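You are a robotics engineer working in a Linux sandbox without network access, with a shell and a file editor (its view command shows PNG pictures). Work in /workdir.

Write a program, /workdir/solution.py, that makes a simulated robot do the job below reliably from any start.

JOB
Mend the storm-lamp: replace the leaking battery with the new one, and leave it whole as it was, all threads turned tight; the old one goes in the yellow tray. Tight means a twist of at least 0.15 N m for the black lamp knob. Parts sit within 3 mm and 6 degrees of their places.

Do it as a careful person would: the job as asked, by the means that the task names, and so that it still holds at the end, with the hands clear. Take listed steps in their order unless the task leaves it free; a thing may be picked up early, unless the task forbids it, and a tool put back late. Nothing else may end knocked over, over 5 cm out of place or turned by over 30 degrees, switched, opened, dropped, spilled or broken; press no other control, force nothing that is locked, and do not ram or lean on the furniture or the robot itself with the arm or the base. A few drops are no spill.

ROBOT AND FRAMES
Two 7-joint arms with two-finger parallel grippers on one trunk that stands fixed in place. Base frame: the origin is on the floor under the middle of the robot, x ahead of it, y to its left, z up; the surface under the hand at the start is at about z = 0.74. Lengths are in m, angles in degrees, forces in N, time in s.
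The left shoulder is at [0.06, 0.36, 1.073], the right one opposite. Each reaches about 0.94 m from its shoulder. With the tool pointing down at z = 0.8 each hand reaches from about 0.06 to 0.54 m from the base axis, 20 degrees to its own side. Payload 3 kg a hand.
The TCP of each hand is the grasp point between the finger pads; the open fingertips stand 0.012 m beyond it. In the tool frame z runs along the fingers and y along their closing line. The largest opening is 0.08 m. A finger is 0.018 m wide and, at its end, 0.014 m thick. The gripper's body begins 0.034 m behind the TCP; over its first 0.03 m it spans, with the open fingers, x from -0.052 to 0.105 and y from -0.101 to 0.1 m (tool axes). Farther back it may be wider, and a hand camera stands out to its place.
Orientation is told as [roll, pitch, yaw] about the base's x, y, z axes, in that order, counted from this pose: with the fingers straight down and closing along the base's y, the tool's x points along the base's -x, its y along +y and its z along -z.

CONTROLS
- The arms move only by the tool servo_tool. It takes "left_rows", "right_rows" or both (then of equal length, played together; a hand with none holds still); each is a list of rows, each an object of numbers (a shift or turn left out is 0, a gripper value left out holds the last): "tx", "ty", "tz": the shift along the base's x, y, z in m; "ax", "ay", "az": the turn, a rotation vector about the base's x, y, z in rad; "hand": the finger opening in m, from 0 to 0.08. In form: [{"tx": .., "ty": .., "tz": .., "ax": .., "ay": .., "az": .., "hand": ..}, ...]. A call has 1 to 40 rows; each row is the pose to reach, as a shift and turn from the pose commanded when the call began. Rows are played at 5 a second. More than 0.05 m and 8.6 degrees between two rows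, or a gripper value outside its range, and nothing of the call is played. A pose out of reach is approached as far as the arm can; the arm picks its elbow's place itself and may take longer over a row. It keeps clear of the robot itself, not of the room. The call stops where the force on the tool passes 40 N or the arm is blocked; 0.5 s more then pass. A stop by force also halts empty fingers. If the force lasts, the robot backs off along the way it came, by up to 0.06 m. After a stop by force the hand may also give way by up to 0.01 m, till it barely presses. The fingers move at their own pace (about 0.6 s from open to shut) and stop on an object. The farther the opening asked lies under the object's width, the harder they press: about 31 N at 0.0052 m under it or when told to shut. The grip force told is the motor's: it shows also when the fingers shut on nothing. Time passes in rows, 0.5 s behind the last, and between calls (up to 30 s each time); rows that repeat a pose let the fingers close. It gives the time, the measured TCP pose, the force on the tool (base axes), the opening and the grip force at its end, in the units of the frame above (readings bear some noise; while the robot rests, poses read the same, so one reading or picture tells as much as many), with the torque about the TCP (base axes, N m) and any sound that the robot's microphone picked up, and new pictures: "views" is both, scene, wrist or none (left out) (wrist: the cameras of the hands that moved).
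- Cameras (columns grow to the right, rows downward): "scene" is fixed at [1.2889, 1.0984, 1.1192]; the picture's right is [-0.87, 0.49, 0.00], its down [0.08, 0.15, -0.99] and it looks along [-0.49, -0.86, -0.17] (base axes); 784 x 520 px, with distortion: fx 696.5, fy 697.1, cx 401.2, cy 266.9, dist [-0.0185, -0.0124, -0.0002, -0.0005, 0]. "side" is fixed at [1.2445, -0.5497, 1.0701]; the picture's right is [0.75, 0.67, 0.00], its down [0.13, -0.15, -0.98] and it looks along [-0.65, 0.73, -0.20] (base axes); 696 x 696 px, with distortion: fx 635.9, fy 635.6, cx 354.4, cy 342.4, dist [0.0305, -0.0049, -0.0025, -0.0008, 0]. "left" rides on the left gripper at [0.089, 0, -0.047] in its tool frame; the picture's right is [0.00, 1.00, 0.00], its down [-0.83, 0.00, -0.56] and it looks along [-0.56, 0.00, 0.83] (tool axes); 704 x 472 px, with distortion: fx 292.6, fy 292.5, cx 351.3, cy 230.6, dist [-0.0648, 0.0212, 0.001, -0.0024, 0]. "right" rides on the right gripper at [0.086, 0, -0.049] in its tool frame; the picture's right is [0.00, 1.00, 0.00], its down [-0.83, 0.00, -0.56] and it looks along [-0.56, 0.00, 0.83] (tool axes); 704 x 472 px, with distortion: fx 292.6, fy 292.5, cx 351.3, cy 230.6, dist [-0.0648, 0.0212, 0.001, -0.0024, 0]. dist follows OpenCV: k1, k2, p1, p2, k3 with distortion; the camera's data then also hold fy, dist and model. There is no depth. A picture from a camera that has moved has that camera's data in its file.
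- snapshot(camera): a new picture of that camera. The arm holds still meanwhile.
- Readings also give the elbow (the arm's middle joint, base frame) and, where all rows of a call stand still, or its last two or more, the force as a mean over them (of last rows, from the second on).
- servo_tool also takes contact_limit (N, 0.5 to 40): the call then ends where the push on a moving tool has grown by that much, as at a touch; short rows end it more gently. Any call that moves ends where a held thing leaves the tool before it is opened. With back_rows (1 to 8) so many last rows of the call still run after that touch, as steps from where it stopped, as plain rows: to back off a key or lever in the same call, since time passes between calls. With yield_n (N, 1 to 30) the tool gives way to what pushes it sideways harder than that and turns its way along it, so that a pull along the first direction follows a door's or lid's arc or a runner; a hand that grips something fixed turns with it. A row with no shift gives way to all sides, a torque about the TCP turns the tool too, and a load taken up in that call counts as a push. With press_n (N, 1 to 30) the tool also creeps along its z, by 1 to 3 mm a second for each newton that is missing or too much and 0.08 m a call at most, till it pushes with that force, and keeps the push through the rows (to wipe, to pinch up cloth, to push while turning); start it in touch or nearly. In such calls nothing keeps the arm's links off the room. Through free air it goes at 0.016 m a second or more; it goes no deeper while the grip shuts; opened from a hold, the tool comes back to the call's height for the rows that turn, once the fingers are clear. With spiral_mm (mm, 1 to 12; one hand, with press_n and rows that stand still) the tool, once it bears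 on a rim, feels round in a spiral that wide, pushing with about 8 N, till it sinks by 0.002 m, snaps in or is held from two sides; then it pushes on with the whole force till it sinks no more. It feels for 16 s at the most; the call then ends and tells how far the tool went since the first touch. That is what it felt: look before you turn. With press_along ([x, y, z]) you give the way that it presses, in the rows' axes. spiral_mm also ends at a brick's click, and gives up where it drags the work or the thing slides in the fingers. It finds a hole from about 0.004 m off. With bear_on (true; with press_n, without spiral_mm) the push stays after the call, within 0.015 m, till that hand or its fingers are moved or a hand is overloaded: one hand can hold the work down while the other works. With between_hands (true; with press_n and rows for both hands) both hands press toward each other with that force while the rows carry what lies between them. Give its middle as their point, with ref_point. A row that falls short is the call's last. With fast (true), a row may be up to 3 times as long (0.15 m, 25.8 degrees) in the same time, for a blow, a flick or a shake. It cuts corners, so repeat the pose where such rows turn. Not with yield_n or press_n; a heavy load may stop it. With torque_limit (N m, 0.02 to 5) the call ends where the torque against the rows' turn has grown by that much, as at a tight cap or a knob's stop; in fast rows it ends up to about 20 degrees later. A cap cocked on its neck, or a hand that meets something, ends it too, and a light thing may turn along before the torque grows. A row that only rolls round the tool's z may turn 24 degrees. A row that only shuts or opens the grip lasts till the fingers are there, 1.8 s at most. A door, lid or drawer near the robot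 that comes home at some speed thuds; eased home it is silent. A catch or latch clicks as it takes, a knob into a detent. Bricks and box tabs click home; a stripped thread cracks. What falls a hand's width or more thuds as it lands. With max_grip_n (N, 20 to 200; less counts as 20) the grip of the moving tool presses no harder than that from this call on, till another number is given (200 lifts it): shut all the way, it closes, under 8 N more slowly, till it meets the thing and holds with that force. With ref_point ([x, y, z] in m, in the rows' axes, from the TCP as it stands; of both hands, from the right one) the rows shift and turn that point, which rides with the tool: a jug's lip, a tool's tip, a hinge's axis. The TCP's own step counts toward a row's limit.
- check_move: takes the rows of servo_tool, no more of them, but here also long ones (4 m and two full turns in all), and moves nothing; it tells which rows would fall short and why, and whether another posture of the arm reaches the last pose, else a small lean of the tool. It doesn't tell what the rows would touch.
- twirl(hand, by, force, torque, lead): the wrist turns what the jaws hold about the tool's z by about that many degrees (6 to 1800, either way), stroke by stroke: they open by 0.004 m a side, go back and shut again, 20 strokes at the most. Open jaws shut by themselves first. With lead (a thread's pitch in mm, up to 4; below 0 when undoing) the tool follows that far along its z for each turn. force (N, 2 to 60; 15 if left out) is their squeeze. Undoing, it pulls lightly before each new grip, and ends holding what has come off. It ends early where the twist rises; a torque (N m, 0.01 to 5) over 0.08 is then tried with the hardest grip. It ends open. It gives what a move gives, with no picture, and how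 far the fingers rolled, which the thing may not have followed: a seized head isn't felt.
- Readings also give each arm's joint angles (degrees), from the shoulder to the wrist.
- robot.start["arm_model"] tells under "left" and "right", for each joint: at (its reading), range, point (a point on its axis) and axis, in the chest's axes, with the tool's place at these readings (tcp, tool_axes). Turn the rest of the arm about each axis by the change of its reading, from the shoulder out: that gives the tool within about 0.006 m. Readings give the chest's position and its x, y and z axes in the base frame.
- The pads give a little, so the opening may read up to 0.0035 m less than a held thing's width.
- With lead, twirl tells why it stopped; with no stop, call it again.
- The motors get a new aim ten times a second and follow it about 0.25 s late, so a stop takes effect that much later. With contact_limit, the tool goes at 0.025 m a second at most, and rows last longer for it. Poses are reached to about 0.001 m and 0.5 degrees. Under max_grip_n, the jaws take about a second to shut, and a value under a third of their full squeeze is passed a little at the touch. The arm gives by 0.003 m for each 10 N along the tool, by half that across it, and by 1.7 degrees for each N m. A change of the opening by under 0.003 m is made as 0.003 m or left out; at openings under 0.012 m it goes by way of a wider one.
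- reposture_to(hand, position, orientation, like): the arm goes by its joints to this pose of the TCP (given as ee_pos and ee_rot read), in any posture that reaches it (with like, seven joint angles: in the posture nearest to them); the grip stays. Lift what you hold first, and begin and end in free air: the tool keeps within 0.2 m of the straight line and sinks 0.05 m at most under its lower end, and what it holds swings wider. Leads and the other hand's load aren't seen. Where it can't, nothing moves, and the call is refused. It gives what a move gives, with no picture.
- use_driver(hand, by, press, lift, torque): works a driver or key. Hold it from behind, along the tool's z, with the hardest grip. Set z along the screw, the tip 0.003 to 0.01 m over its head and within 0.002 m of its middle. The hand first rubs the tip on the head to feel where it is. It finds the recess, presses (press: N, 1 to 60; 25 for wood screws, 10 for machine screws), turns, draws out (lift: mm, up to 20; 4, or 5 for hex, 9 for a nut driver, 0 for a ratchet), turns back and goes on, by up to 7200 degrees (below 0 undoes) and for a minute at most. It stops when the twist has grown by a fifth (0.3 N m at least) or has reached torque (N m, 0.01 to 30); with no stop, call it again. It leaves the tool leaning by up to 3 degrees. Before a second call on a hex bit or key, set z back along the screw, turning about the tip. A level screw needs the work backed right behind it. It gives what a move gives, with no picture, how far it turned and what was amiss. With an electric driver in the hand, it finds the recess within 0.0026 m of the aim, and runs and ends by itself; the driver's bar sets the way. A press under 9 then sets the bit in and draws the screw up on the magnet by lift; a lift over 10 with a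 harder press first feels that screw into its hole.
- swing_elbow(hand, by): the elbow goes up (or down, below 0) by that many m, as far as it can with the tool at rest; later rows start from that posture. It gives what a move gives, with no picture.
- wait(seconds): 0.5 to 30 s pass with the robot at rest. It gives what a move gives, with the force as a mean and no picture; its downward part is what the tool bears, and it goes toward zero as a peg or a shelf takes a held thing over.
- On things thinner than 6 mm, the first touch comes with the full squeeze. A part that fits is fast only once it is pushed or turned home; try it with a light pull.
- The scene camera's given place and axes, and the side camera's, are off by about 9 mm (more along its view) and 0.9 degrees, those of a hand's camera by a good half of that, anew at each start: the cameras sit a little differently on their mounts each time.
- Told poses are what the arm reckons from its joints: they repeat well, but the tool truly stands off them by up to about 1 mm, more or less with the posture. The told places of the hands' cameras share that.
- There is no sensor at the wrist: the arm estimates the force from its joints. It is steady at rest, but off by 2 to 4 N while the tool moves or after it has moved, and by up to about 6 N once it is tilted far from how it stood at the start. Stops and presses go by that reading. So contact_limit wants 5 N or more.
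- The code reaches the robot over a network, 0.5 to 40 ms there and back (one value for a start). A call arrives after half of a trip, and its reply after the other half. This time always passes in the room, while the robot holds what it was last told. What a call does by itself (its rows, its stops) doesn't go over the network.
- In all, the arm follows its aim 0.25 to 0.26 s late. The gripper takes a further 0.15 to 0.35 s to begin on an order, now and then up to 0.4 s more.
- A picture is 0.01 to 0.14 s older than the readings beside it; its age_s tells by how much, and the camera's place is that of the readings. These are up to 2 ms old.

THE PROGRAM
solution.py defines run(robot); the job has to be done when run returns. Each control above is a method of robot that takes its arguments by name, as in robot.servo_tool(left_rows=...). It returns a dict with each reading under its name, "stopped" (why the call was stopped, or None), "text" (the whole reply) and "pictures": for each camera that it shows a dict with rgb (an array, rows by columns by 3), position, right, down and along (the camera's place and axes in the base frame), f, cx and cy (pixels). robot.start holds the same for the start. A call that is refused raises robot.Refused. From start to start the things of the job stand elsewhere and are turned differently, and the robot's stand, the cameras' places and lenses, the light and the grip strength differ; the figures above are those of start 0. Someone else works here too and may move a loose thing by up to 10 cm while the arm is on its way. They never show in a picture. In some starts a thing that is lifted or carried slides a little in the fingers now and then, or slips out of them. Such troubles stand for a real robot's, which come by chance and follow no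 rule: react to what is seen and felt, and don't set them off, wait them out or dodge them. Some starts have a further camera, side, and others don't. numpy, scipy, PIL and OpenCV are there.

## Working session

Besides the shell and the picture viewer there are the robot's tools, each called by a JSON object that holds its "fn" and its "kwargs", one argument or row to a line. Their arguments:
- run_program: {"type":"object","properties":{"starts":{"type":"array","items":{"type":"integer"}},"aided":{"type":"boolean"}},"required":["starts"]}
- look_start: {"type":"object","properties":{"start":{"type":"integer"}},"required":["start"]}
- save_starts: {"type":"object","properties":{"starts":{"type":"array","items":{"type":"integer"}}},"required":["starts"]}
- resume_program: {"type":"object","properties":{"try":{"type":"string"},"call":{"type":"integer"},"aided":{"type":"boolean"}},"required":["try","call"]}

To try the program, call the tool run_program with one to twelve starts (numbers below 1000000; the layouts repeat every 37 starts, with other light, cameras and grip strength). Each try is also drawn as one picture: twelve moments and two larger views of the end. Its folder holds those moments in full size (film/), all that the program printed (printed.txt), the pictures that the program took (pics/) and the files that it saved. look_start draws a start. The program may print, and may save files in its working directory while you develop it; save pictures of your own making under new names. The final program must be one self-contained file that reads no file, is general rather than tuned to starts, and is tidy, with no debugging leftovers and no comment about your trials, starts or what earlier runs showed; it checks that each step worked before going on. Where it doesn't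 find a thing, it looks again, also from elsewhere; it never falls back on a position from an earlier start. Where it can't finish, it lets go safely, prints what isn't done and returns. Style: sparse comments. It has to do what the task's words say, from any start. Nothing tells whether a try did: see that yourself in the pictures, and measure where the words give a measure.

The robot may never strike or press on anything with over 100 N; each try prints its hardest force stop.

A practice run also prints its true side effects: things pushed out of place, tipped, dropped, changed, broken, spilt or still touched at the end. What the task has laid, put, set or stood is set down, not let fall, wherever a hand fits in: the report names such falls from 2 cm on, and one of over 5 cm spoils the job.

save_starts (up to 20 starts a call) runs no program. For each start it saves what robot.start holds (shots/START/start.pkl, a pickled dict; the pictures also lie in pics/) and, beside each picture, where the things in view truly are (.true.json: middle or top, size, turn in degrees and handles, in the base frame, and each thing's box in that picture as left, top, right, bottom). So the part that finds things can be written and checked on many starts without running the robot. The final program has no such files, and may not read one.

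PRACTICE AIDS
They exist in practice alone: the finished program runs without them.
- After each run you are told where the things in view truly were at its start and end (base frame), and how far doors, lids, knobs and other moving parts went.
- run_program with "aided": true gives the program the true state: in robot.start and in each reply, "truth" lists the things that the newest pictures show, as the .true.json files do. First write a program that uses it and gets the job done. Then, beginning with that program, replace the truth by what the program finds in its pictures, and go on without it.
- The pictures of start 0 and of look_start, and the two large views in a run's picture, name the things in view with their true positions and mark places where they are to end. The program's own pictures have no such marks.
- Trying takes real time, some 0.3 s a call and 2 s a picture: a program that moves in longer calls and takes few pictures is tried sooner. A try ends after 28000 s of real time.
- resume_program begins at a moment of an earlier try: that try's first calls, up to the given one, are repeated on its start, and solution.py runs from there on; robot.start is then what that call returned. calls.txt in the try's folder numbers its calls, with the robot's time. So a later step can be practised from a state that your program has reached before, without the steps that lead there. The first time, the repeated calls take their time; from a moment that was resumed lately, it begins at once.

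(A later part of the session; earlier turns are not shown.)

```bash
cd /workdir; cat > dev/summ.py <<'E'
import pickle,json,glob,sys,os
names=set()
for s in range(40):
    if not os.path.exists(f'shots/{s}'): continue
    st=pickle.load(open(f'shots/{s}/start.pkl','rb'))
    th={}
    for f in glob.glob(f'shots/{s}/pics/*.true.json'):
        for t in json.load(open(f))['things']: th[t['name']]=t
    names|=set(th)
    def g(n):
        t=th.get(n)
        if not t: return '-'
        c=t.get('centre',t.get('top'))
        return f"({c[0]:.2f},{c[1]:.2f},{c[2]:.3f} y{t.get('yaw')} t{t.get('tilt')})"
    print(s,len(st['pictures']),'lamp',g('storm lamp base'),'bat',g('new battery'),'tray',g('scrap'),'leaf',g('storm lamp leaflet'),'brd',g('battery board'),[n for n in th if 'lamp' not in n and 'batt' not in n and n not in('scrap','yellow tray')])
print(names)
E
python3 dev/summ.py
cat > dev/mont.py <<'E'
import sys,cv2,numpy as np
out=sys.argv[1]; cols=int(sys.argv[2]); w=int(sys.argv[3]); fs=sys.argv[4:]
ims=[]
for f in fs:
    im=cv2.imread(f)
    if im is None: continue
    h=int(im.shape[0]*w/im.shape[1]); im=cv2.resize(im,(w,h),interpolation=cv2.INTER_AREA if w<im.shape[1] else cv2.INTER_CUBIC)
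    cv2.putText(im,'/'.join(f.split('/')[-3:]).replace('/pics','')[-34:],(3,14),0,0.45,(0,255,0),1)
    ims.append(im)
H=max(i.shape[0] for i in ims)
ims=[np.pad(i,((0,H-i.shape[0]),(0,0),(0,0))) for i in ims]
while len(ims)%cols: ims.append(np.zeros_like(ims[0]))
cv2.imwrite(out,np.vstack([np.hstack(ims[i:i+cols]) for i in range(0,len(ims),cols)]))
E
python3 dev/mont.py dev/m.png 4 480 shots/{0..15}/pics/000_scene.png
```

```text
0 4 lamp (0.76,0.13,0.831 y61.0 t0) bat (0.74,0.37,0.762 y80.0 t14) tray (0.76,-0.15,0.744 y61.0 tNone) leaf (0.49,0.14,0.873 y95.0 t0) brd - ['small orange t-shirt']
1 4 lamp (0.77,0.17,0.831 y157.0 t0) bat (0.72,0.32,0.757 y49.0 t0) tray (0.77,-0.22,0.744 y80.0 tNone) leaf (0.55,0.06,0.873 y85.0 t0) brd - ['small orange t-shirt']
2 4 lamp (0.83,0.17,0.831 y108.0 t0) bat (0.76,0.29,0.757 y-1.0 t0) tray (0.83,-0.16,0.744 y107.0 tNone) leaf (0.57,0.13,0.873 y89.0 t0) brd - ['small orange t-shirt']
3 4 lamp (0.78,0.10,0.831 y100.0 t0) bat (0.72,0.54,0.762 y28.0 t18) tray (0.84,-0.08,0.744 y104.0 tNone) leaf (0.56,0.20,0.873 y88.0 t0) brd - ['small orange t-shirt']
4 4 lamp (0.69,0.23,0.831 y95.0 t0) bat (0.74,0.44,0.762 y113.0 t16) tray (0.77,-0.14,0.744 y110.0 tNone) leaf (0.50,0.19,0.873 y88.0 t0) brd - ['small orange t-shirt']
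5 4 lamp (0.82,0.25,0.831 y101.0 t0) bat (0.84,0.40,0.762 y-138.0 t14) tray (0.83,-0.08,0.744 y98.0 tNone) leaf (0.61,0.33,0.873 y87.0 t0) brd - ['small orange t-shirt']
6 4 lamp (0.76,0.15,0.831 y111.0 t0) bat (0.86,0.32,0.757 y74.0 t0) tray (0.81,-0.15,0.744 y103.0 tNone) leaf (0.55,0.16,0.873 y85.0 t0) brd - ['small orange t-shirt']
7 4 lamp (0.69,-0.13,0.831 y-57.0 t0) bat (0.82,-0.34,0.757 y2.0 t0) tray (0.76,0.12,0.744 y-100.0 tNone) leaf - brd (0.76,-0.50,0.744 y-51.0 t0) []
8 4 lamp (0.74,0.30,0.831 y99.0 t0) bat (0.87,0.42,0.757 y135.0 t0) tray (0.79,-0.06,0.744 y112.0 tNone) leaf (0.51,0.20,0.873 y98.0 t0) brd - ['small orange t-shirt']
9 4 lamp (0.72,0.13,0.831 y90.0 t0) bat (0.83,0.47,0.761 y171.0 t15) tray (0.78,-0.10,0.744 y107.0 tNone) leaf (0.49,0.29,0.873 y94.0 t0) brd - ['small orange t-shirt']
10 4 lamp (0.76,-0.12,0.831 y-65.0 t0) bat (0.81,-0.36,0.761 y25.0 t12) tray (0.76,0.18,0.744 y-124.0 tNone) leaf - brd (0.78,-0.43,0.744 y-107.0 t0) []
11 4 lamp (0.82,0.20,0.831 y46.0 t0) bat (0.83,0.41,0.757 y-159.0 t0) tray (0.82,-0.08,0.744 y105.0 tNone) leaf (0.58,0.20,0.873 y78.0 t0) brd - ['small orange t-shirt']
12 4 lamp (0.82,0.13,0.831 y52.0 t0) bat (0.87,0.29,0.757 y132.0 t0) tray (0.80,-0.14,0.744 y84.0 tNone) leaf (0.54,0.15,0.873 y105.0 t0) brd (0.78,0.37,0.744 y100.0 t0) ['small orange t-shirt']
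13 4 lamp (0.68,0.08,0.831 y112.0 t0) bat (0.78,0.20,0.757 y-35.0 t0) tray (0.78,-0.26,0.744 y97.0 tNone) leaf (0.48,0.09,0.873 y90.0 t0) brd (0.77,0.32,0.744 y120.0 t0) ['small orange t-shirt']
14 4 lamp (0.84,0.28,0.831 y57.0 t0) bat (0.87,0.44,0.757 y-107.0 t0) tray (0.82,-0.14,0.744 y122.0 tNone) leaf (0.55,0.30,0.873 y88.0 t0) brd - ['small orange t-shirt']
15 4 lamp (0.74,-0.08,0.831 y-76.0 t0) bat (0.82,-0.22,0.757 y35.0 t0) tray (0.76,0.32,0.744 y-107.0 tNone) leaf - brd (0.69,-0.29,0.744 y-53.0 t0) []
16 4 lamp (0.80,0.13,0.831 y39.0 t0) bat (0.85,0.53,0.757 y133.0 t0) tray (0.76,-0.17,0.744 y59.0 tNone) leaf (0.58,0.20,0.873 y93.0 t0) brd - ['small orange t-shirt']
17 4 lamp (0.75,0.11,0.831 y60.0 t0) bat (0.86,0.36,0.765 y32.0 t0) tray (0.80,-0.26,0.744 y92.0 tNone) leaf (0.51,0.02,0.873 y86.0 t0) brd (0.84,0.30,0.744 y105.0 t0) ['small orange t-shirt']
18 4 lamp (0.69,-0.11,0.831 y-126.0 t0) bat (0.73,-0.36,0.762 y5.0 t15) tray (0.74,0.11,0.744 y-84.0 tNone) leaf (1.01,-0.22,0.873 y-76.0 t0) brd (0.77,-0.42,0.744 y-60.0 t0) []
19 4 lamp (0.85,0.30,0.831 y133.0 t0) bat (0.91,0.43,0.757 y62.0 t0) tray (0.83,-0.14,0.744 y112.0 tNone) leaf (0.54,0.24,0.873 y94.0 t0) brd - ['small orange t-shirt']
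20 4 lamp (0.74,0.19,0.831 y130.0 t0) bat (0.87,0.38,0.757 y60.0 t0) tray (0.83,-0.17,0.744 y92.0 tNone) leaf (0.49,0.21,0.873 y90.0 t0) brd (0.78,0.35,0.744 y90.0 t0) ['small orange t-shirt']
21 4 lamp (0.71,0.20,0.831 y123.0 t0) bat (0.82,0.50,0.765 y51.0 t0) tray (0.83,-0.18,0.744 y118.0 tNone) leaf (0.49,0.20,0.873 y94.0 t0) brd (0.82,0.45,0.744 y107.0 t0) ['small orange t-shirt']
22 4 lamp (0.70,0.15,0.831 y51.0 t0) bat (0.86,0.21,0.757 y178.0 t0) tray (0.82,-0.24,0.744 y103.0 tNone) leaf (0.49,0.03,0.873 y86.0 t0) brd - ['small orange t-shirt']
23 4 lamp (0.63,-0.16,0.831 y-108.0 t0) bat (0.68,-0.42,0.765 y7.0 t0) tray (0.71,0.20,0.744 y-89.0 tNone) leaf - brd - []
24 4 lamp (0.77,-0.13,0.831 y-65.0 t0) bat (0.72,-0.30,0.765 y36.0 t0) tray (0.69,0.20,0.744 y-82.0 tNone) leaf - brd (0.71,-0.34,0.744 y-98.0 t0) []
25 4 lamp (0.84,0.21,0.831 y134.0 t0) bat (0.81,0.37,0.765 y-126.0 t0) tray (0.80,-0.18,0.744 y120.0 tNone) leaf (0.56,0.14,0.873 y98.0 t0) brd - ['small orange t-shirt']
26 4 lamp (0.76,0.01,0.831 y122.0 t0) bat (0.87,0.28,0.757 y-99.0 t0) tray (0.84,-0.20,0.744 y57.0 tNone) leaf (0.51,0.18,0.873 y83.0 t0) brd - ['small orange t-shirt']
27 4 lamp (0.77,0.04,0.831 y72.0 t0) bat (0.85,0.30,0.757 y-4.0 t0) tray (0.88,-0.20,0.744 y91.0 tNone) leaf (0.53,0.14,0.873 y86.0 t0) brd - ['small orange t-shirt']
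28 4 lamp (0.71,-0.12,0.831 y-60.0 t0) bat (0.83,-0.38,0.757 y-158.0 t0) tray (0.70,0.22,0.744 y-74.0 tNone) leaf - brd (0.69,-0.34,0.744 y-105.0 t0) []
29 4 lamp (0.74,-0.17,0.831 y-152.0 t0) bat (0.69,-0.33,0.757 y111.0 t0) tray (0.77,0.25,0.744 y-112.0 tNone) leaf - brd (0.78,-0.36,0.744 y-93.0 t0) []
30 4 lamp (0.75,-0.08,0.831 y-110.0 t0) bat (0.74,-0.45,0.757 y89.0 t0) tray (0.80,0.14,0.744 y-105.0 tNone) leaf - brd (0.74,-0.35,0.744 y-70.0 t0) []
31 4 lamp (0.64,-0.20,0.831 y-124.0 t0) bat (0.82,-0.32,0.757 y18.0 t0) tray (0.79,0.22,0.744 y-74.0 tNone) leaf - brd (0.69,-0.38,0.744 y-71.0 t0) []
32 4 lamp (0.69,-0.14,0.831 y-68.0 t0) bat (0.73,-0.33,0.757 y-83.0 t0) tray (0.79,0.17,0.744 y-79.0 tNone) leaf - brd - []
33 4 lamp (0.75,0.23,0.831 y70.0 t0) bat (0.86,0.34,0.757 y-155.0 t0) tray (0.77,-0.18,0.744 y97.0 tNone) leaf (0.54,0.22,0.873 y90.0 t0) brd (0.77,0.41,0.744 y106.0 t0) ['small orange t-shirt']
34 4 lamp (0.84,0.31,0.831 y117.0 t0) bat (0.82,0.54,0.765 y-162.0 t0) tray (0.85,-0.10,0.744 y103.0 tNone) leaf (0.58,0.34,0.873 y77.0 t0) brd - ['small orange t-shirt']
35 4 lamp (0.73,-0.14,0.831 y-61.0 t0) bat (0.69,-0.55,0.765 y20.0 t0) tray (0.76,0.14,0.744 y-83.0 tNone) leaf - brd - []
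36 4 lamp (0.74,0.13,0.831 y81.0 t0) bat (0.83,0.33,0.761 y-2.0 t14) tray (0.77,-0.18,0.744 y104.0 tNone) leaf (0.49,0.20,0.873 y85.0 t0) brd (0.83,0.41,0.744 y96.0 t0) ['small orange t-shirt']
37 4 lamp (0.76,0.13,0.831 y61.0 t0) bat (0.74,0.37,0.762 y80.0 t14) tray (0.76,-0.15,0.744 y61.0 tNone) leaf (0.49,0.14,0.873 y95.0 t0) brd - ['small orange t-shirt']
38 4 lamp (0.77,0.17,0.831 y157.0 t0) bat (0.72,0.32,0.757 y49.0 t0) tray (0.77,-0.22,0.744 y80.0 tNone) leaf (0.55,0.06,0.873 y85.0 t0) brd (0.85,0.38,0.744 y102.0 t0) ['small orange t-shirt']
39 4 lamp (0.83,0.17,0.831 y108.0 t0) bat (0.76,0.29,0.757 y-1.0 t0) tray (0.83,-0.16,0.744 y107.0 tNone) leaf (0.57,0.13,0.873 y89.0 t0) brd - ['small orange t-shirt']
{'scrap', 'frosted lamp globe', 'yellow tray', 'storm lamp base', 'battery board', 'new battery', 'red lamp hood', 'storm lamp leaflet', 'small orange t-shirt', 'black lamp knob', 'red lamp housing'}
```

View /workdir/dev/m.png

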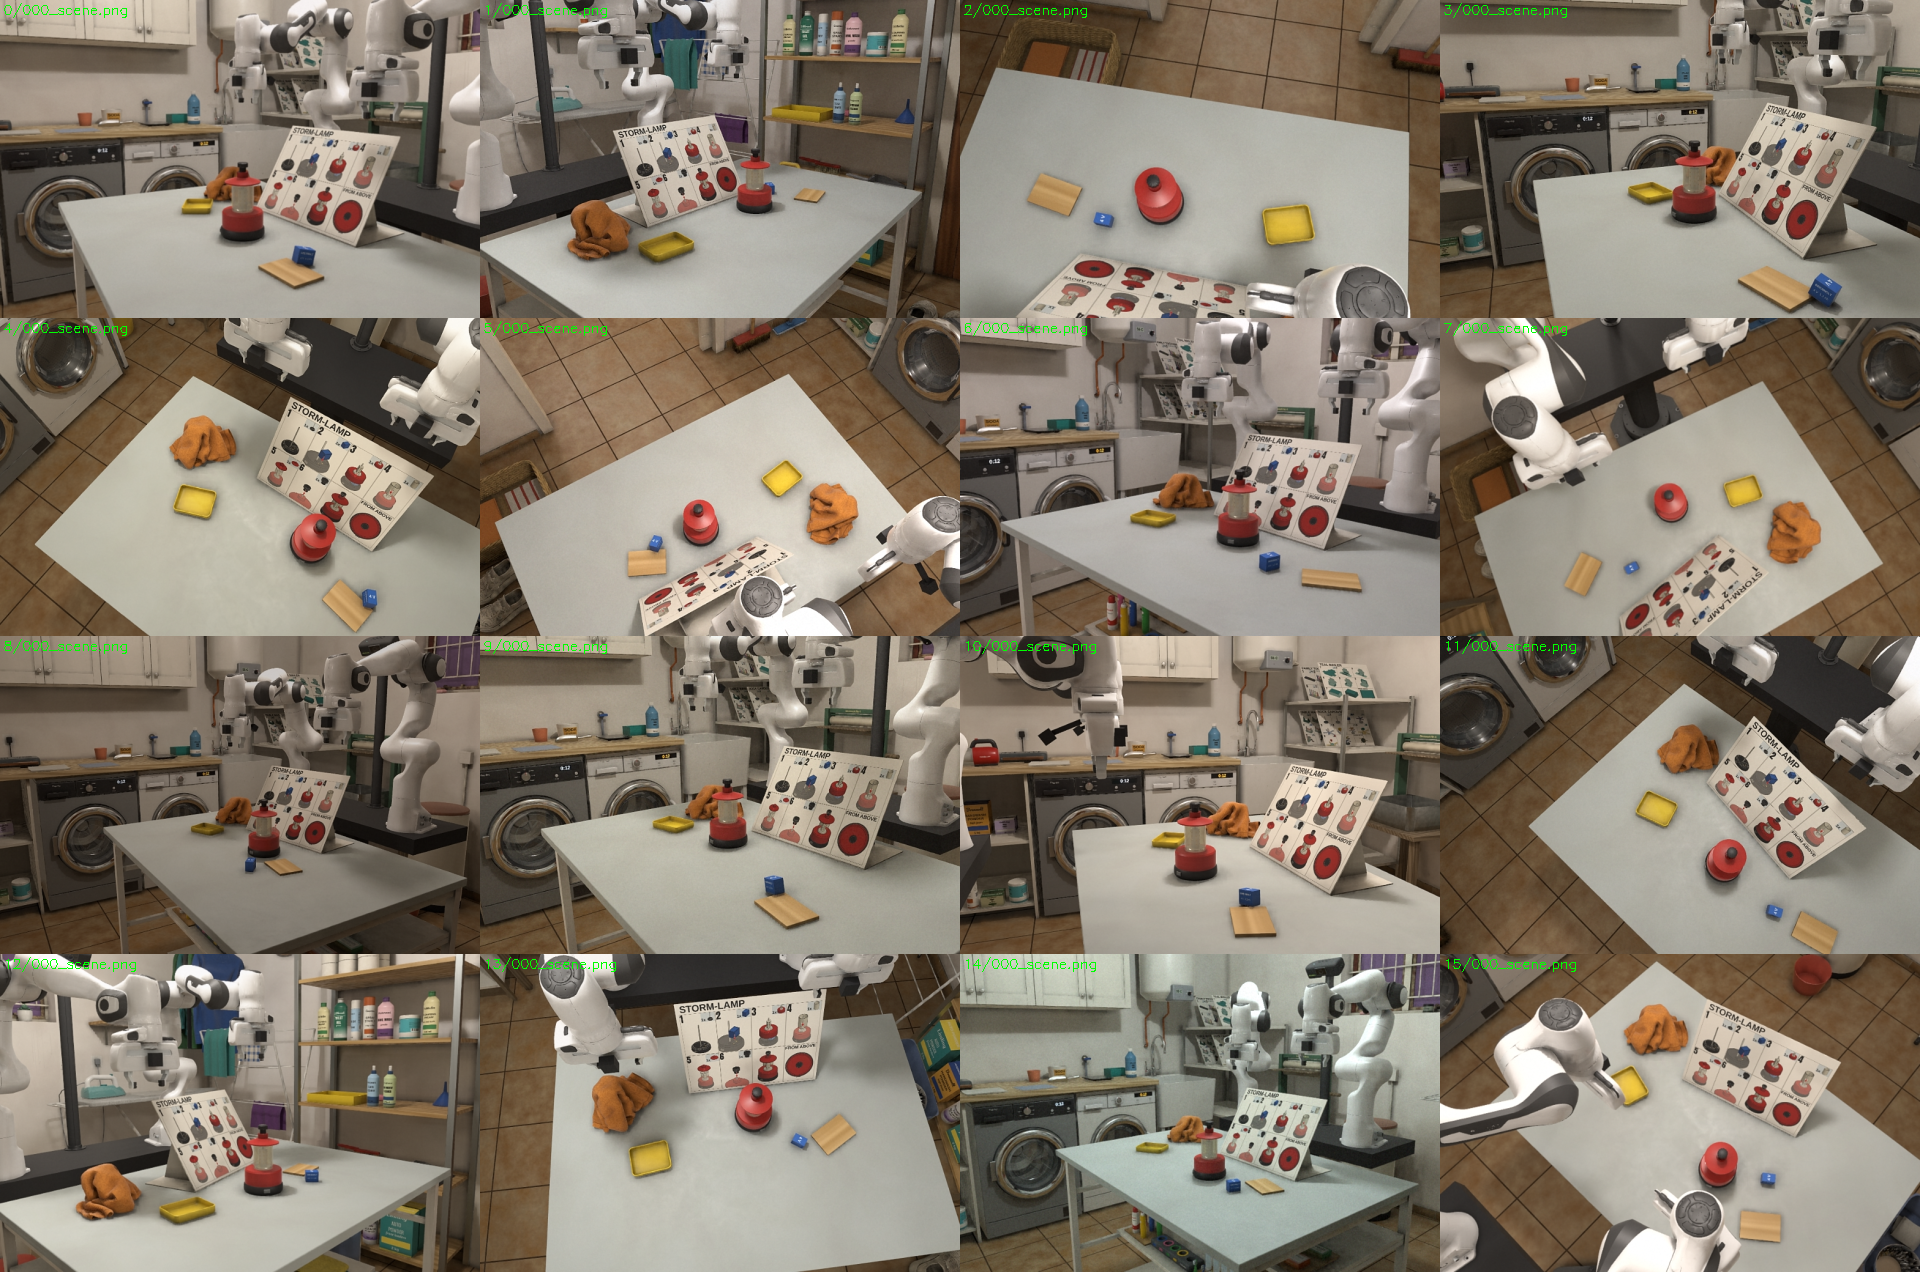

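```bash
cd /workdir; cat > dev/leaf.py <<'E'
import json,glob,cv2
r=[]
for f in glob.glob('shots/*/pics/*.true.json'):
    for t in json.load(open(f))['things']:
        if 'leaflet' in t['name']:
            b=t['box']; im=cv2.imread(f.replace('.true.json','.png'))
            if b[0]>=0 and b[1]>=0 and b[2]<im.shape[1] and b[3]<im.shape[0]: r.append(((b[2]-b[0])*(b[3]-b[1]),f,b))
r.sort(reverse=True)
for x in r[:12]: print(x)
import numpy as np
ims=[]
for a,f,b in r[:6]:
    im=cv2.imread(f.replace('.true.json','.png'))[b[1]:b[3],b[0]:b[2]]
    ims.append(cv2.resize(im,(660,560),interpolation=cv2.INTER_CUBIC))
cv2.imwrite('dev/m.png',np.vstack([np.hstack(ims[:3]),np.hstack(ims[3:])]))
E
python3 dev/leaf.py
```

```text
(125334, 'shots/5/pics/000_left.true.json', [74, 146, 668, 357])
(109896, 'shots/34/pics/000_left.true.json', [113, 127, 595, 355])
(109740, 'shots/22/pics/000_side.true.json', [7, 186, 361, 496])
(107016, 'shots/6/pics/000_side.true.json', [85, 217, 449, 511])
(89951, 'shots/4/pics/000_side.true.json', [373, 219, 680, 512])
(86620, 'shots/11/pics/000_side.true.json', [381, 240, 686, 524])
(85492, 'shots/20/pics/000_side.true.json', [73, 207, 392, 475])
(84906, 'shots/17/pics/000_side.true.json', [92, 202, 410, 469])
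(79786, 'shots/39/pics/000_side.true.json', [359, 253, 637, 540])
(77938, 'shots/2/pics/000_side.true.json', [365, 247, 631, 540])
(75768, 'shots/13/pics/000_side.true.json', [368, 242, 655, 506])
(73660, 'shots/4/pics/000_scene.true.json', [419, 128, 709, 382])
```

View /workdir/dev/m.png

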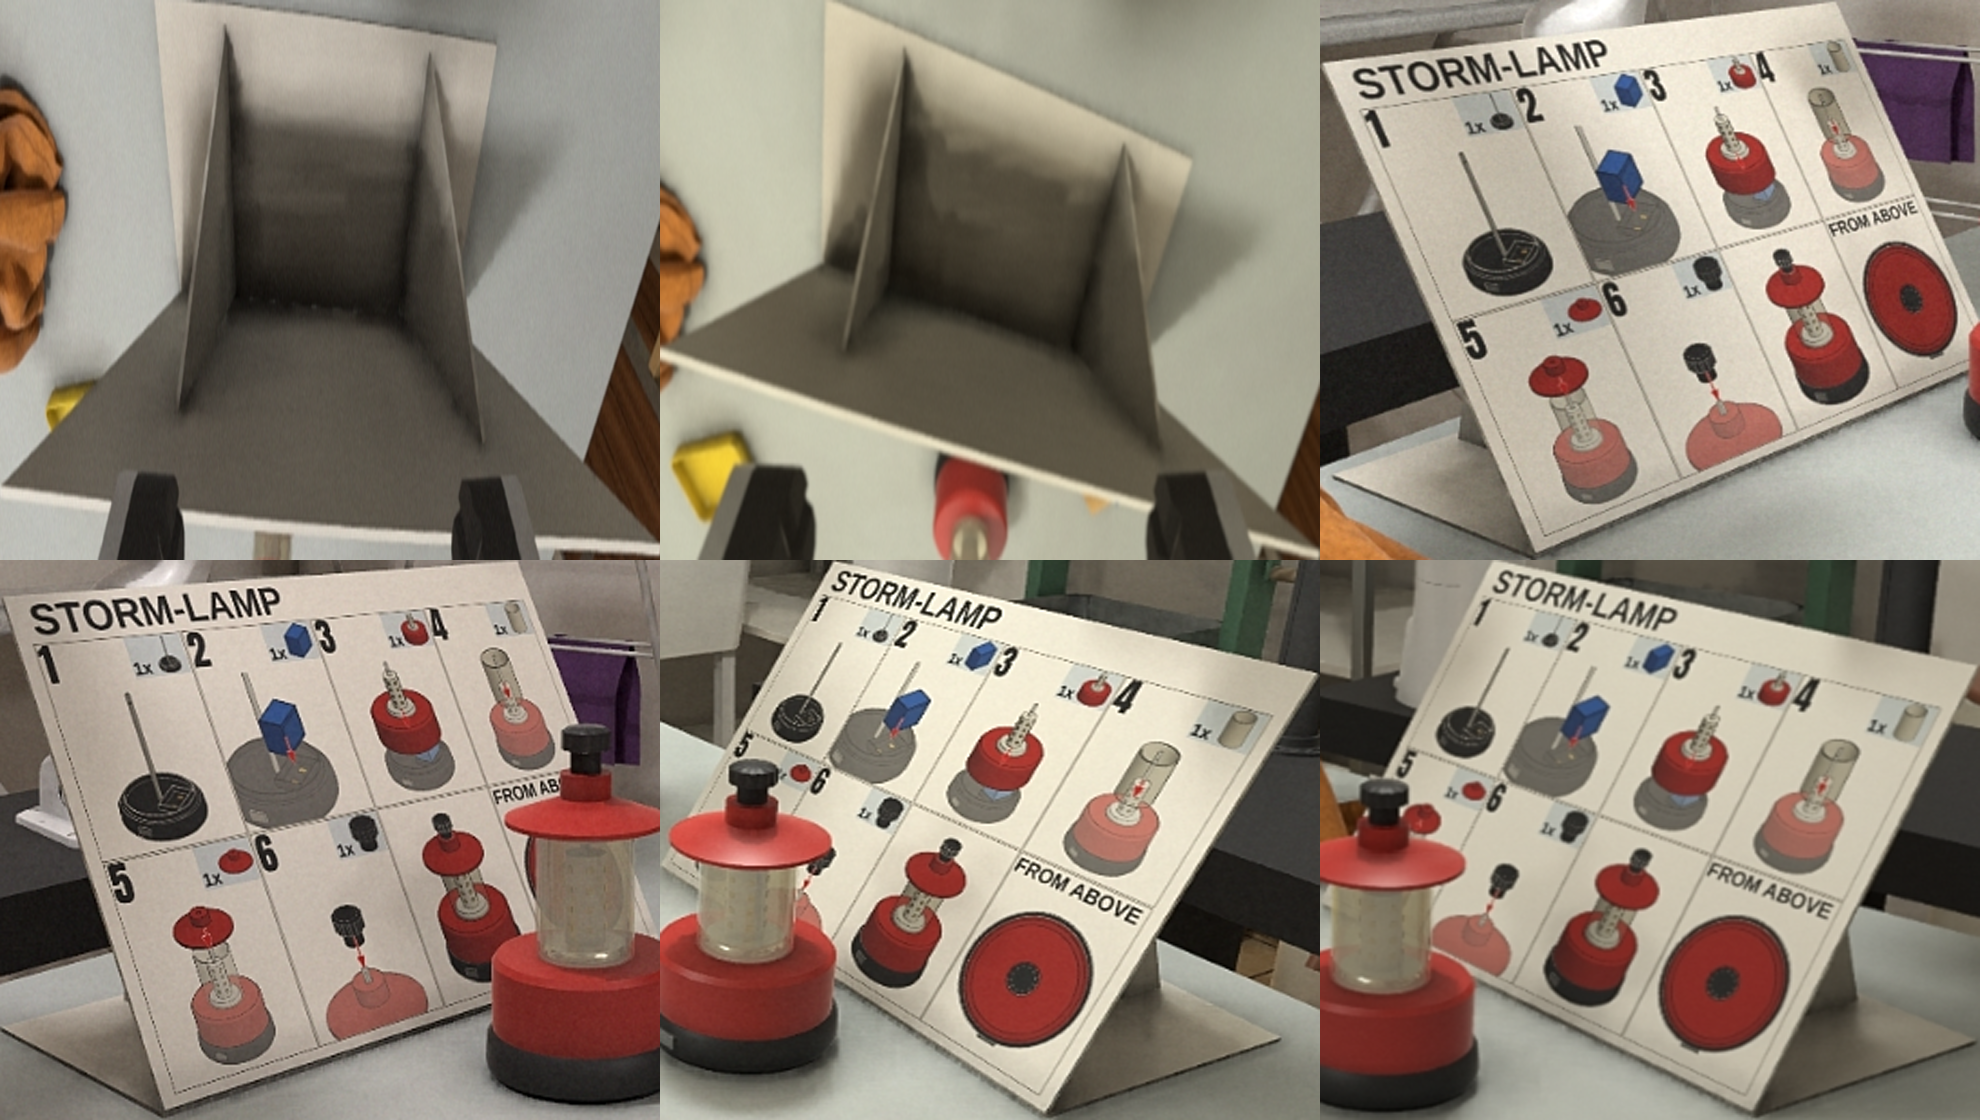

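```bash
cd /workdir; python3 dev/mont.py dev/m.png 3 660 shots/{7,10,15,18,23,24}/pics/000_side.png;  python3 dev/mont.py dev/m2.png 3 660 shots/{7,10,15,18,23,24}/pics/000_right.png
```

```text
(no output)
```

View /workdir/dev/m.png

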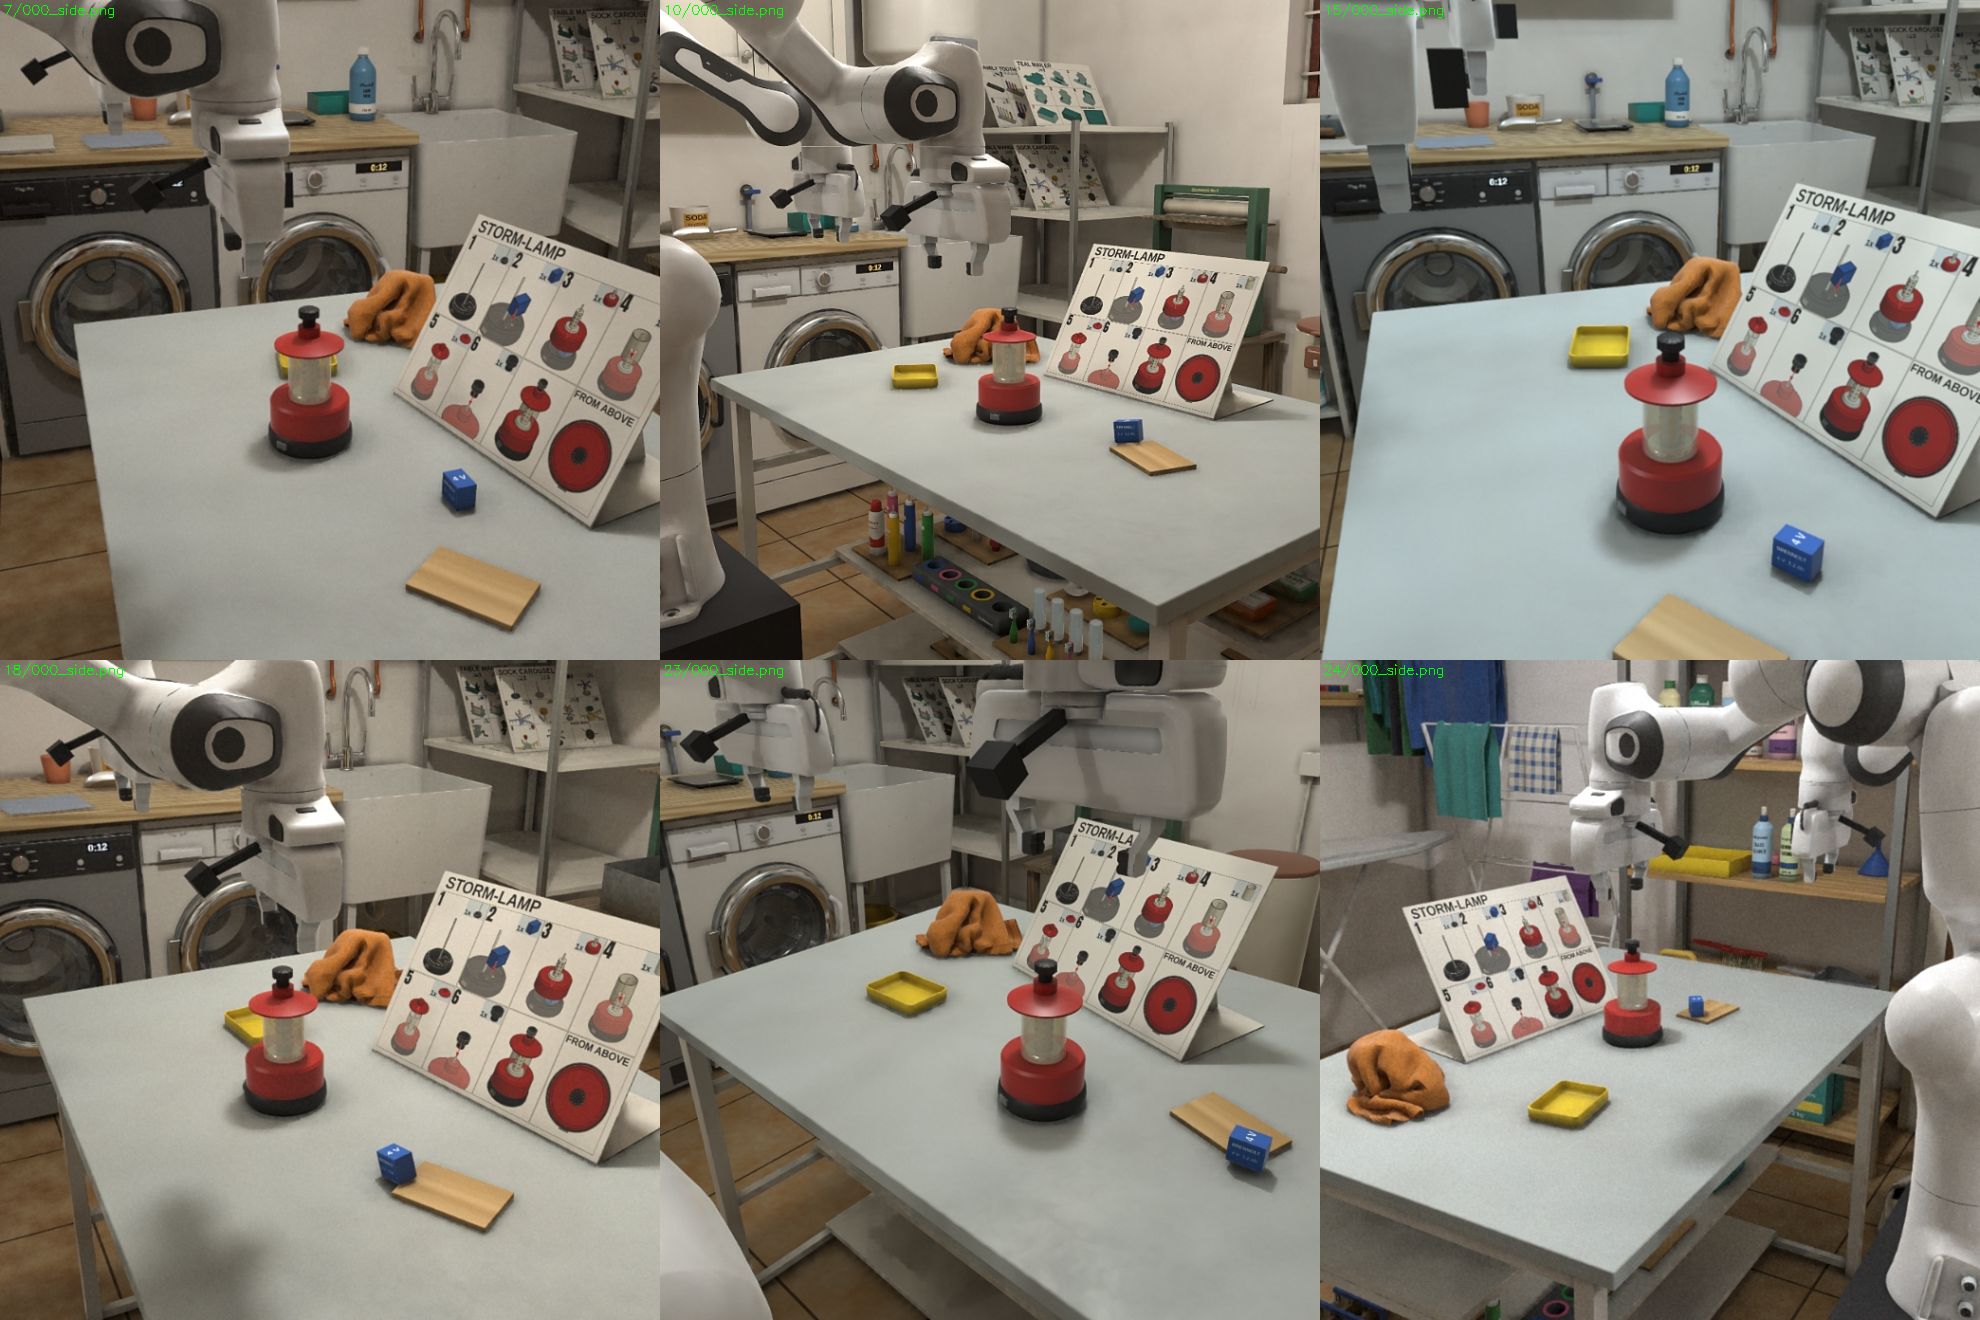

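View /workdir/dev/m2.png

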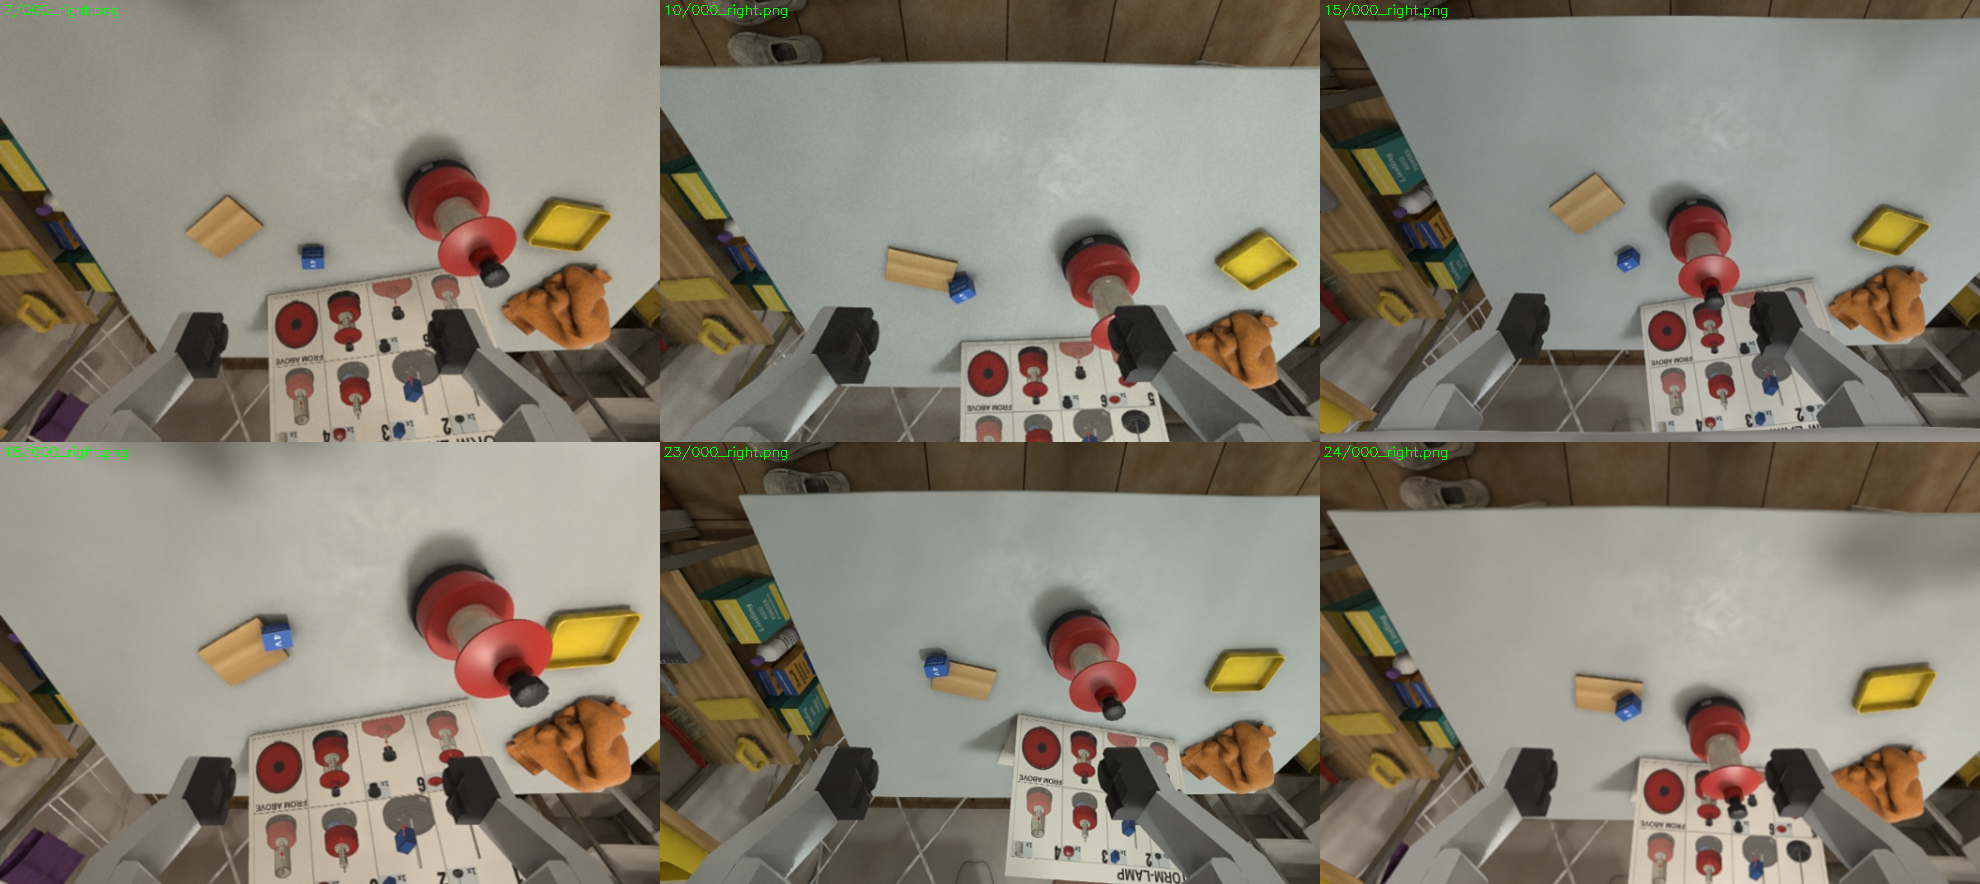

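```bash
cd /workdir; cat > dev/cams.py <<'E'
import pickle,numpy as np
np.set_printoptions(precision=4,suppress=True,linewidth=200)
for s in list(range(0,40,3)):
    st=pickle.load(open(f'shots/{s}/start.pkl','rb'))
    o=[]
    for c in ['left','right']:
        p=st['pictures'][c]; d=p['position']-np.array(st[c+'_ee_pos'])
        o.append(f"{c[0]} {d} al{p['along']} f{p['f']} {p['rgb'].shape[:2]} c{p['cx']},{p['cy']} k{p['dist'][:2]}")
    print(s,o[0],'|',o[1][:30])
for s in range(40):
    st=pickle.load(open(f'shots/{s}/start.pkl','rb'))
    print(s,[(c,st['pictures'][c]['position'].round(2).tolist(),int(st['pictures'][c]['f'])) for c in ['scene','side']], st['left_joint angles'][6],st['right_joint angles'][6])
E
python3 dev/cams.py
```

```text
0 l [-0.0888 -0.0001  0.0467] al[ 0.563   0.0005 -0.8265] f292.6 (472, 704) c351.3,230.6 k[-0.0648  0.0212] | r [-0.0851  0.      0.0474] al
3 l [-0.0858 -0.0009  0.0492] al[ 0.5615 -0.0005 -0.8275] f292.6 (472, 704) c351.3,230.6 k[-0.0648  0.0212] | r [-0.086  -0.0006  0.0473] al
6 l [-0.0854 -0.0002  0.0488] al[ 0.5634  0.0007 -0.8262] f292.6 (472, 704) c351.3,230.6 k[-0.0648  0.0212] | r [-0.0854  0.0002  0.0473] al
9 l [-0.0865  0.      0.0488] al[ 0.562   0.0007 -0.8272] f292.6 (472, 704) c351.3,230.6 k[-0.0648  0.0212] | r [-0.0865  0.0002  0.0478] al
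12 l [-0.0865  0.      0.0489] al[ 0.5625  0.0005 -0.8268] f292.6 (472, 704) c351.3,230.6 k[-0.0648  0.0212] | r [-0.0865  0.0002  0.0472] al
15 l [-0.0867  0.0001  0.0489] al[ 0.5625 -0.     -0.8269] f292.6 (472, 704) c351.3,230.6 k[-0.0648  0.0212] | r [-0.0867 -0.0001  0.0474] al
18 l [-0.0855  0.0002  0.049 ] al[ 0.5607  0.0005 -0.828 ] f292.6 (472, 704) c351.3,230.6 k[-0.0648  0.0212] | r [-0.0853  0.0006  0.0475] al
21 l [-0.0861 -0.0007  0.049 ] al[ 0.5637  0.0025 -0.826 ] f292.6 (472, 704) c351.3,230.6 k[-0.0648  0.0212] | r [-0.0858 -0.0005  0.0473] al
24 l [-0.0858 -0.0003  0.0489] al[ 0.5614  0.0004 -0.8275] f292.6 (472, 704) c351.3,230.6 k[-0.0648  0.0212] | r [-0.0857 -0.0002  0.0476] al
27 l [-0.0856  0.0004  0.0491] al[ 0.5626 -0.0015 -0.8268] f292.6 (472, 704) c351.3,230.6 k[-0.0648  0.0212] | r [-0.0849  0.0007  0.0463] al
30 l [-0.0858  0.0004  0.049 ] al[ 0.5616 -0.0003 -0.8274] f292.6 (472, 704) c351.3,230.6 k[-0.0648  0.0212] | r [-0.0857  0.0007  0.0475] al
33 l [-0.0861 -0.0005  0.0488] al[ 0.5636  0.0004 -0.8261] f292.6 (472, 704) c351.3,230.6 k[-0.0648  0.0212] | r [-0.0865 -0.0007  0.0475] al
36 l [-0.0862  0.0004  0.0489] al[ 0.5619  0.0016 -0.8272] f292.6 (472, 704) c351.3,230.6 k[-0.0648  0.0212] | r [-0.0863  0.0006  0.0476] al
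39 l [-0.0859  0.0003  0.0489] al[ 0.5627  0.0003 -0.8267] f292.6 (472, 704) c351.3,230.6 k[-0.0648  0.0212] | r [-0.0855  0.0006  0.0478] al
0 [('scene', [1.29, 1.1, 1.12], 696), ('side', [1.24, -0.55, 1.07], 635)] 6.0 15.4
1 [('scene', [1.51, -0.9, 1.24], 696), ('side', [0.59, -1.54, 1.33], 939)] 2.7 11.9
2 [('scene', [0.6, 0.02, 1.77], 676), ('side', [1.04, 0.79, 1.21], 571)] 8.8 21.2
3 [('scene', [1.17, 1.03, 1.15], 686), ('side', [1.69, -0.72, 1.22], 939)] 2.7 17.4
4 [('scene', [1.03, 0.22, 1.74], 558), ('side', [1.14, 0.82, 1.2], 643)] 7.1 32.7
5 [('scene', [0.38, 0.43, 2.08], 696), ('side', [1.32, 0.75, 1.21], 645)] 5.7 41.0
6 [('scene', [1.64, 0.85, 1.14], 696), ('side', [1.31, -0.56, 1.08], 876)] 6.9 24.1
7 [('scene', [0.89, -0.18, 1.77], 483), ('side', [0.38, -1.19, 1.35], 939)] 32.8 4.8
8 [('scene', [1.55, 1.52, 1.24], 696), ('side', [1.29, -0.5, 1.11], 866)] -5.7 29.2
9 [('scene', [1.42, 1.13, 1.18], 696), ('side', [1.64, -1.16, 1.26], 939)] 8.4 17.3
10 [('scene', [0.43, -1.18, 1.15], 696), ('side', [-0.22, -1.28, 1.21], 939)] 20.0 5.6
11 [('scene', [1.02, 0.21, 1.75], 505), ('side', [1.63, 0.91, 1.27], 927)] 5.8 31.4
12 [('scene', [1.63, -0.78, 1.14], 696), ('side', [1.3, 1.12, 1.14], 939)] 5.6 23.0
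13 [('scene', [1.03, -0.04, 1.78], 552), ('side', [1.2, 0.67, 1.25], 597)] 8.7 11.0
14 [('scene', [1.71, 1.41, 1.24], 696), ('side', [1.19, -0.62, 1.11], 628)] -3.1 41.9
15 [('scene', [0.41, -0.21, 2.05], 696), ('side', [0.53, -0.69, 1.21], 751)] 15.1 21.3
16 [('scene', [0.94, -0.03, 1.82], 499), ('side', [1.22, 0.91, 1.19], 771)] 6.6 21.4
17 [('scene', [1.07, -0.02, 1.77], 610), ('side', [1.33, -0.6, 1.19], 744)] 10.4 8.4
18 [('scene', [1.03, -0.63, 1.54], 482), ('side', [0.27, -1.15, 1.37], 939)] 25.5 8.2
19 [('scene', [-0.07, 0.01, 1.52], 366), ('side', [1.0, -1.07, 1.28], 884)] -6.1 39.0
20 [('scene', [1.55, 1.02, 1.12], 696), ('side', [1.24, -0.64, 1.07], 860)] -1.4 25.6
21 [('scene', [1.02, 0.23, 1.8], 512), ('side', [1.07, 0.89, 1.29], 738)] 1.6 40.8
22 [('scene', [1.59, -1.36, 1.3], 696), ('side', [1.21, -0.73, 1.14], 861)] 16.6 17.1
23 [('scene', [0.39, -0.16, 1.77], 689), ('side', [0.04, -0.62, 1.26], 701)] 21.0 3.7
24 [('scene', [0.41, -0.66, 1.36], 635), ('side', [-0.08, 1.26, 1.36], 939)] 21.8 13.0
25 [('scene', [1.65, 1.39, 1.26], 696), ('side', [1.7, -1.21, 1.26], 939)] 6.1 25.0
26 [('scene', [0.43, 0.21, 2.1], 696), ('side', [1.82, 1.2, 1.33], 939)] 22.0 14.1
27 [('scene', [1.58, 1.38, 1.33], 696), ('side', [1.23, 0.74, 1.15], 630)] 16.1 15.8
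28 [('scene', [0.13, -1.08, 1.23], 696), ('side', [0.3, 1.46, 1.31], 939)] 22.9 9.0
29 [('scene', [0.39, 0.77, 1.09], 657), ('side', [0.23, -1.11, 1.14], 939)] 27.2 7.5
30 [('scene', [-0.11, -1.43, 1.31], 696), ('side', [0.53, -1.26, 1.22], 939)] 9.9 13.6
31 [('scene', [0.44, -0.05, 1.77], 585), ('side', [0.27, -0.72, 1.22], 754)] 23.3 5.9
32 [('scene', [0.9, -0.16, 1.75], 518), ('side', [0.3, -0.7, 1.26], 729)] 22.1 7.2
33 [('scene', [1.18, -0.66, 1.12], 648), ('side', [1.52, 0.97, 1.19], 898)] -1.1 16.5
34 [('scene', [1.77, 1.49, 1.33], 696), ('side', [-0.27, -1.09, 1.33], 939)] 4.0 39.1
35 [('scene', [0.47, -0.18, 1.82], 696), ('side', [0.18, -0.88, 1.21], 765)] 17.7 10.2
36 [('scene', [1.4, 1.02, 1.19], 696), ('side', [1.67, -1.21, 1.27], 939)] 1.8 26.1
37 [('scene', [1.01, 0.08, 1.74], 696), ('side', [1.11, 0.76, 1.26], 718)] 12.0 21.5
38 [('scene', [0.71, 0.07, 1.78], 627), ('side', [1.71, 1.24, 1.41], 939)] 2.4 17.6
39 [('scene', [1.07, 0.0, 1.78], 505), ('side', [1.15, 0.81, 1.19], 630)] 4.2 20.4
```

```bash
cd /workdir; cat > dev/xlib.py <<'E'
import numpy as np, pickle, time
from scipy.spatial.transform import Rotation as Rot
np.set_printoptions(precision=4,suppress=True,linewidth=200)
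R0=np.diag([-1.,1.,-1.])
def orient(roll=0,pitch=0,yaw=0): return Rot.from_euler('xyz',[roll,pitch,yaw],degrees=True).as_matrix()@R0
def ori(yaw=0,lean=0):
    return Rot.from_euler('z',yaw,degrees=True).as_matrix()@Rot.from_euler('y',-lean,degrees=True).as_matrix()@R0
class Arm:
    def __init__(s,robot,h):
        s.r=robot; s.h=h; s.last=robot.start; s.n=0
    @property
    def p(s): return np.array(s.last[s.h+'_ee_pos'])
    @property
    def R(s): return orient(*s.last[s.h+'_ee_rot'])
    def show(s,tag,full=False):
        l=s.last;h=s.h
        print(tag,'t',l['t'],'p',l[h+'_ee_pos'],'r',l[h+'_ee_rot'],'F',l[h+'_force'],'T',l[h+'_wrist_torque'],'o',l[h+'_opening'],'g',l[h+'_grip_force'],'stop',l['stopped'])
        known=('t:','left_','right_','chest')
        ex=[x for x in l['text'].split('\n') if not x.startswith(known)]
        if ex: print('     ',ex)
        if full: print('    q',l[h+'_joint angles'],'elb',l[h+'_elbow'])
    def servo(s,rows,tag='',**k):
        s.last=s.r.servo_tool(**{s.h+'_rows':rows},**k); s.show(tag); return s.last
    def go(s,p,R=None,hand=None,step=0.04,tag='go',hold=0,**k):
        d=np.array(p)-s.p; a=np.zeros(3) if R is None else Rot.from_matrix(R@s.R.T).as_rotvec()
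        n=max(1,int(np.ceil(max(np.linalg.norm(d)/step,np.degrees(np.linalg.norm(a))/8))))
        rows=[]
        for i in range(1,n+1):
            f=i/n; r=dict(tx=d[0]*f,ty=d[1]*f,tz=d[2]*f,ax=a[0]*f,ay=a[1]*f,az=a[2]*f)
            if hand is not None: r['hand']=hand
            rows.append({k_:float(v) for k_,v in r.items()})
        rows+= [rows[-1]]*hold
        return s.servo(rows,tag,**k)
    def grip(s,w,tag='grip',**k): return s.servo([{'hand':w}]*3,tag,**k)
    def snap(s,name,cam=None):
        r=s.r.snapshot(camera=cam or s.h)
        pic=r['pictures'][cam or s.h]
        d={k:v for k,v in s.last.items() if k!='pictures'}
        pickle.dump(dict(pic=pic,state=d,truth=r.get('truth'),keys=list(r)),open(f'{name}.pkl','wb'))
        return r
def truth(r,name):
    for t in r['truth']:
        if t['name']==name: return t
E
cat > dev/e1.py <<'E'
def run(robot):
    import os
    print(os.getcwd(), list(robot.start))
    print(robot.start['truth'] if not isinstance(robot.start['truth'],list) else [t['name'] for t in robot.start['truth']])
    L=np.array(truth(robot.start,'storm lamp base')['centre'][:2])
    a=Arm(robot,'right')
    a.go([L[0],L[1],1.05],ori()); a.show('',True)
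    r=a.snap('a0'); print(r['text'], list(r))
    a.go([L[0],L[1],0.97],ori()); a.snap('a1')
    a.go([L[0],L[1],0.928],ori(),hand=0.05); a.snap('a2')
    a.grip(0.0,max_grip_n=30); a.snap('a3')
    a.last=robot.twirl(hand='right',by=-1800,force=30,torque=0.6,lead=-1.0); a.show('twirl',True)
    r=a.snap('a4'); print(truth(r,'black lamp knob'),truth(r,'storm lamp base'))
    a.snap('s4','side')
E
cat dev/xlib.py dev/e1.py > solution.py
```

```text
(no output)
```

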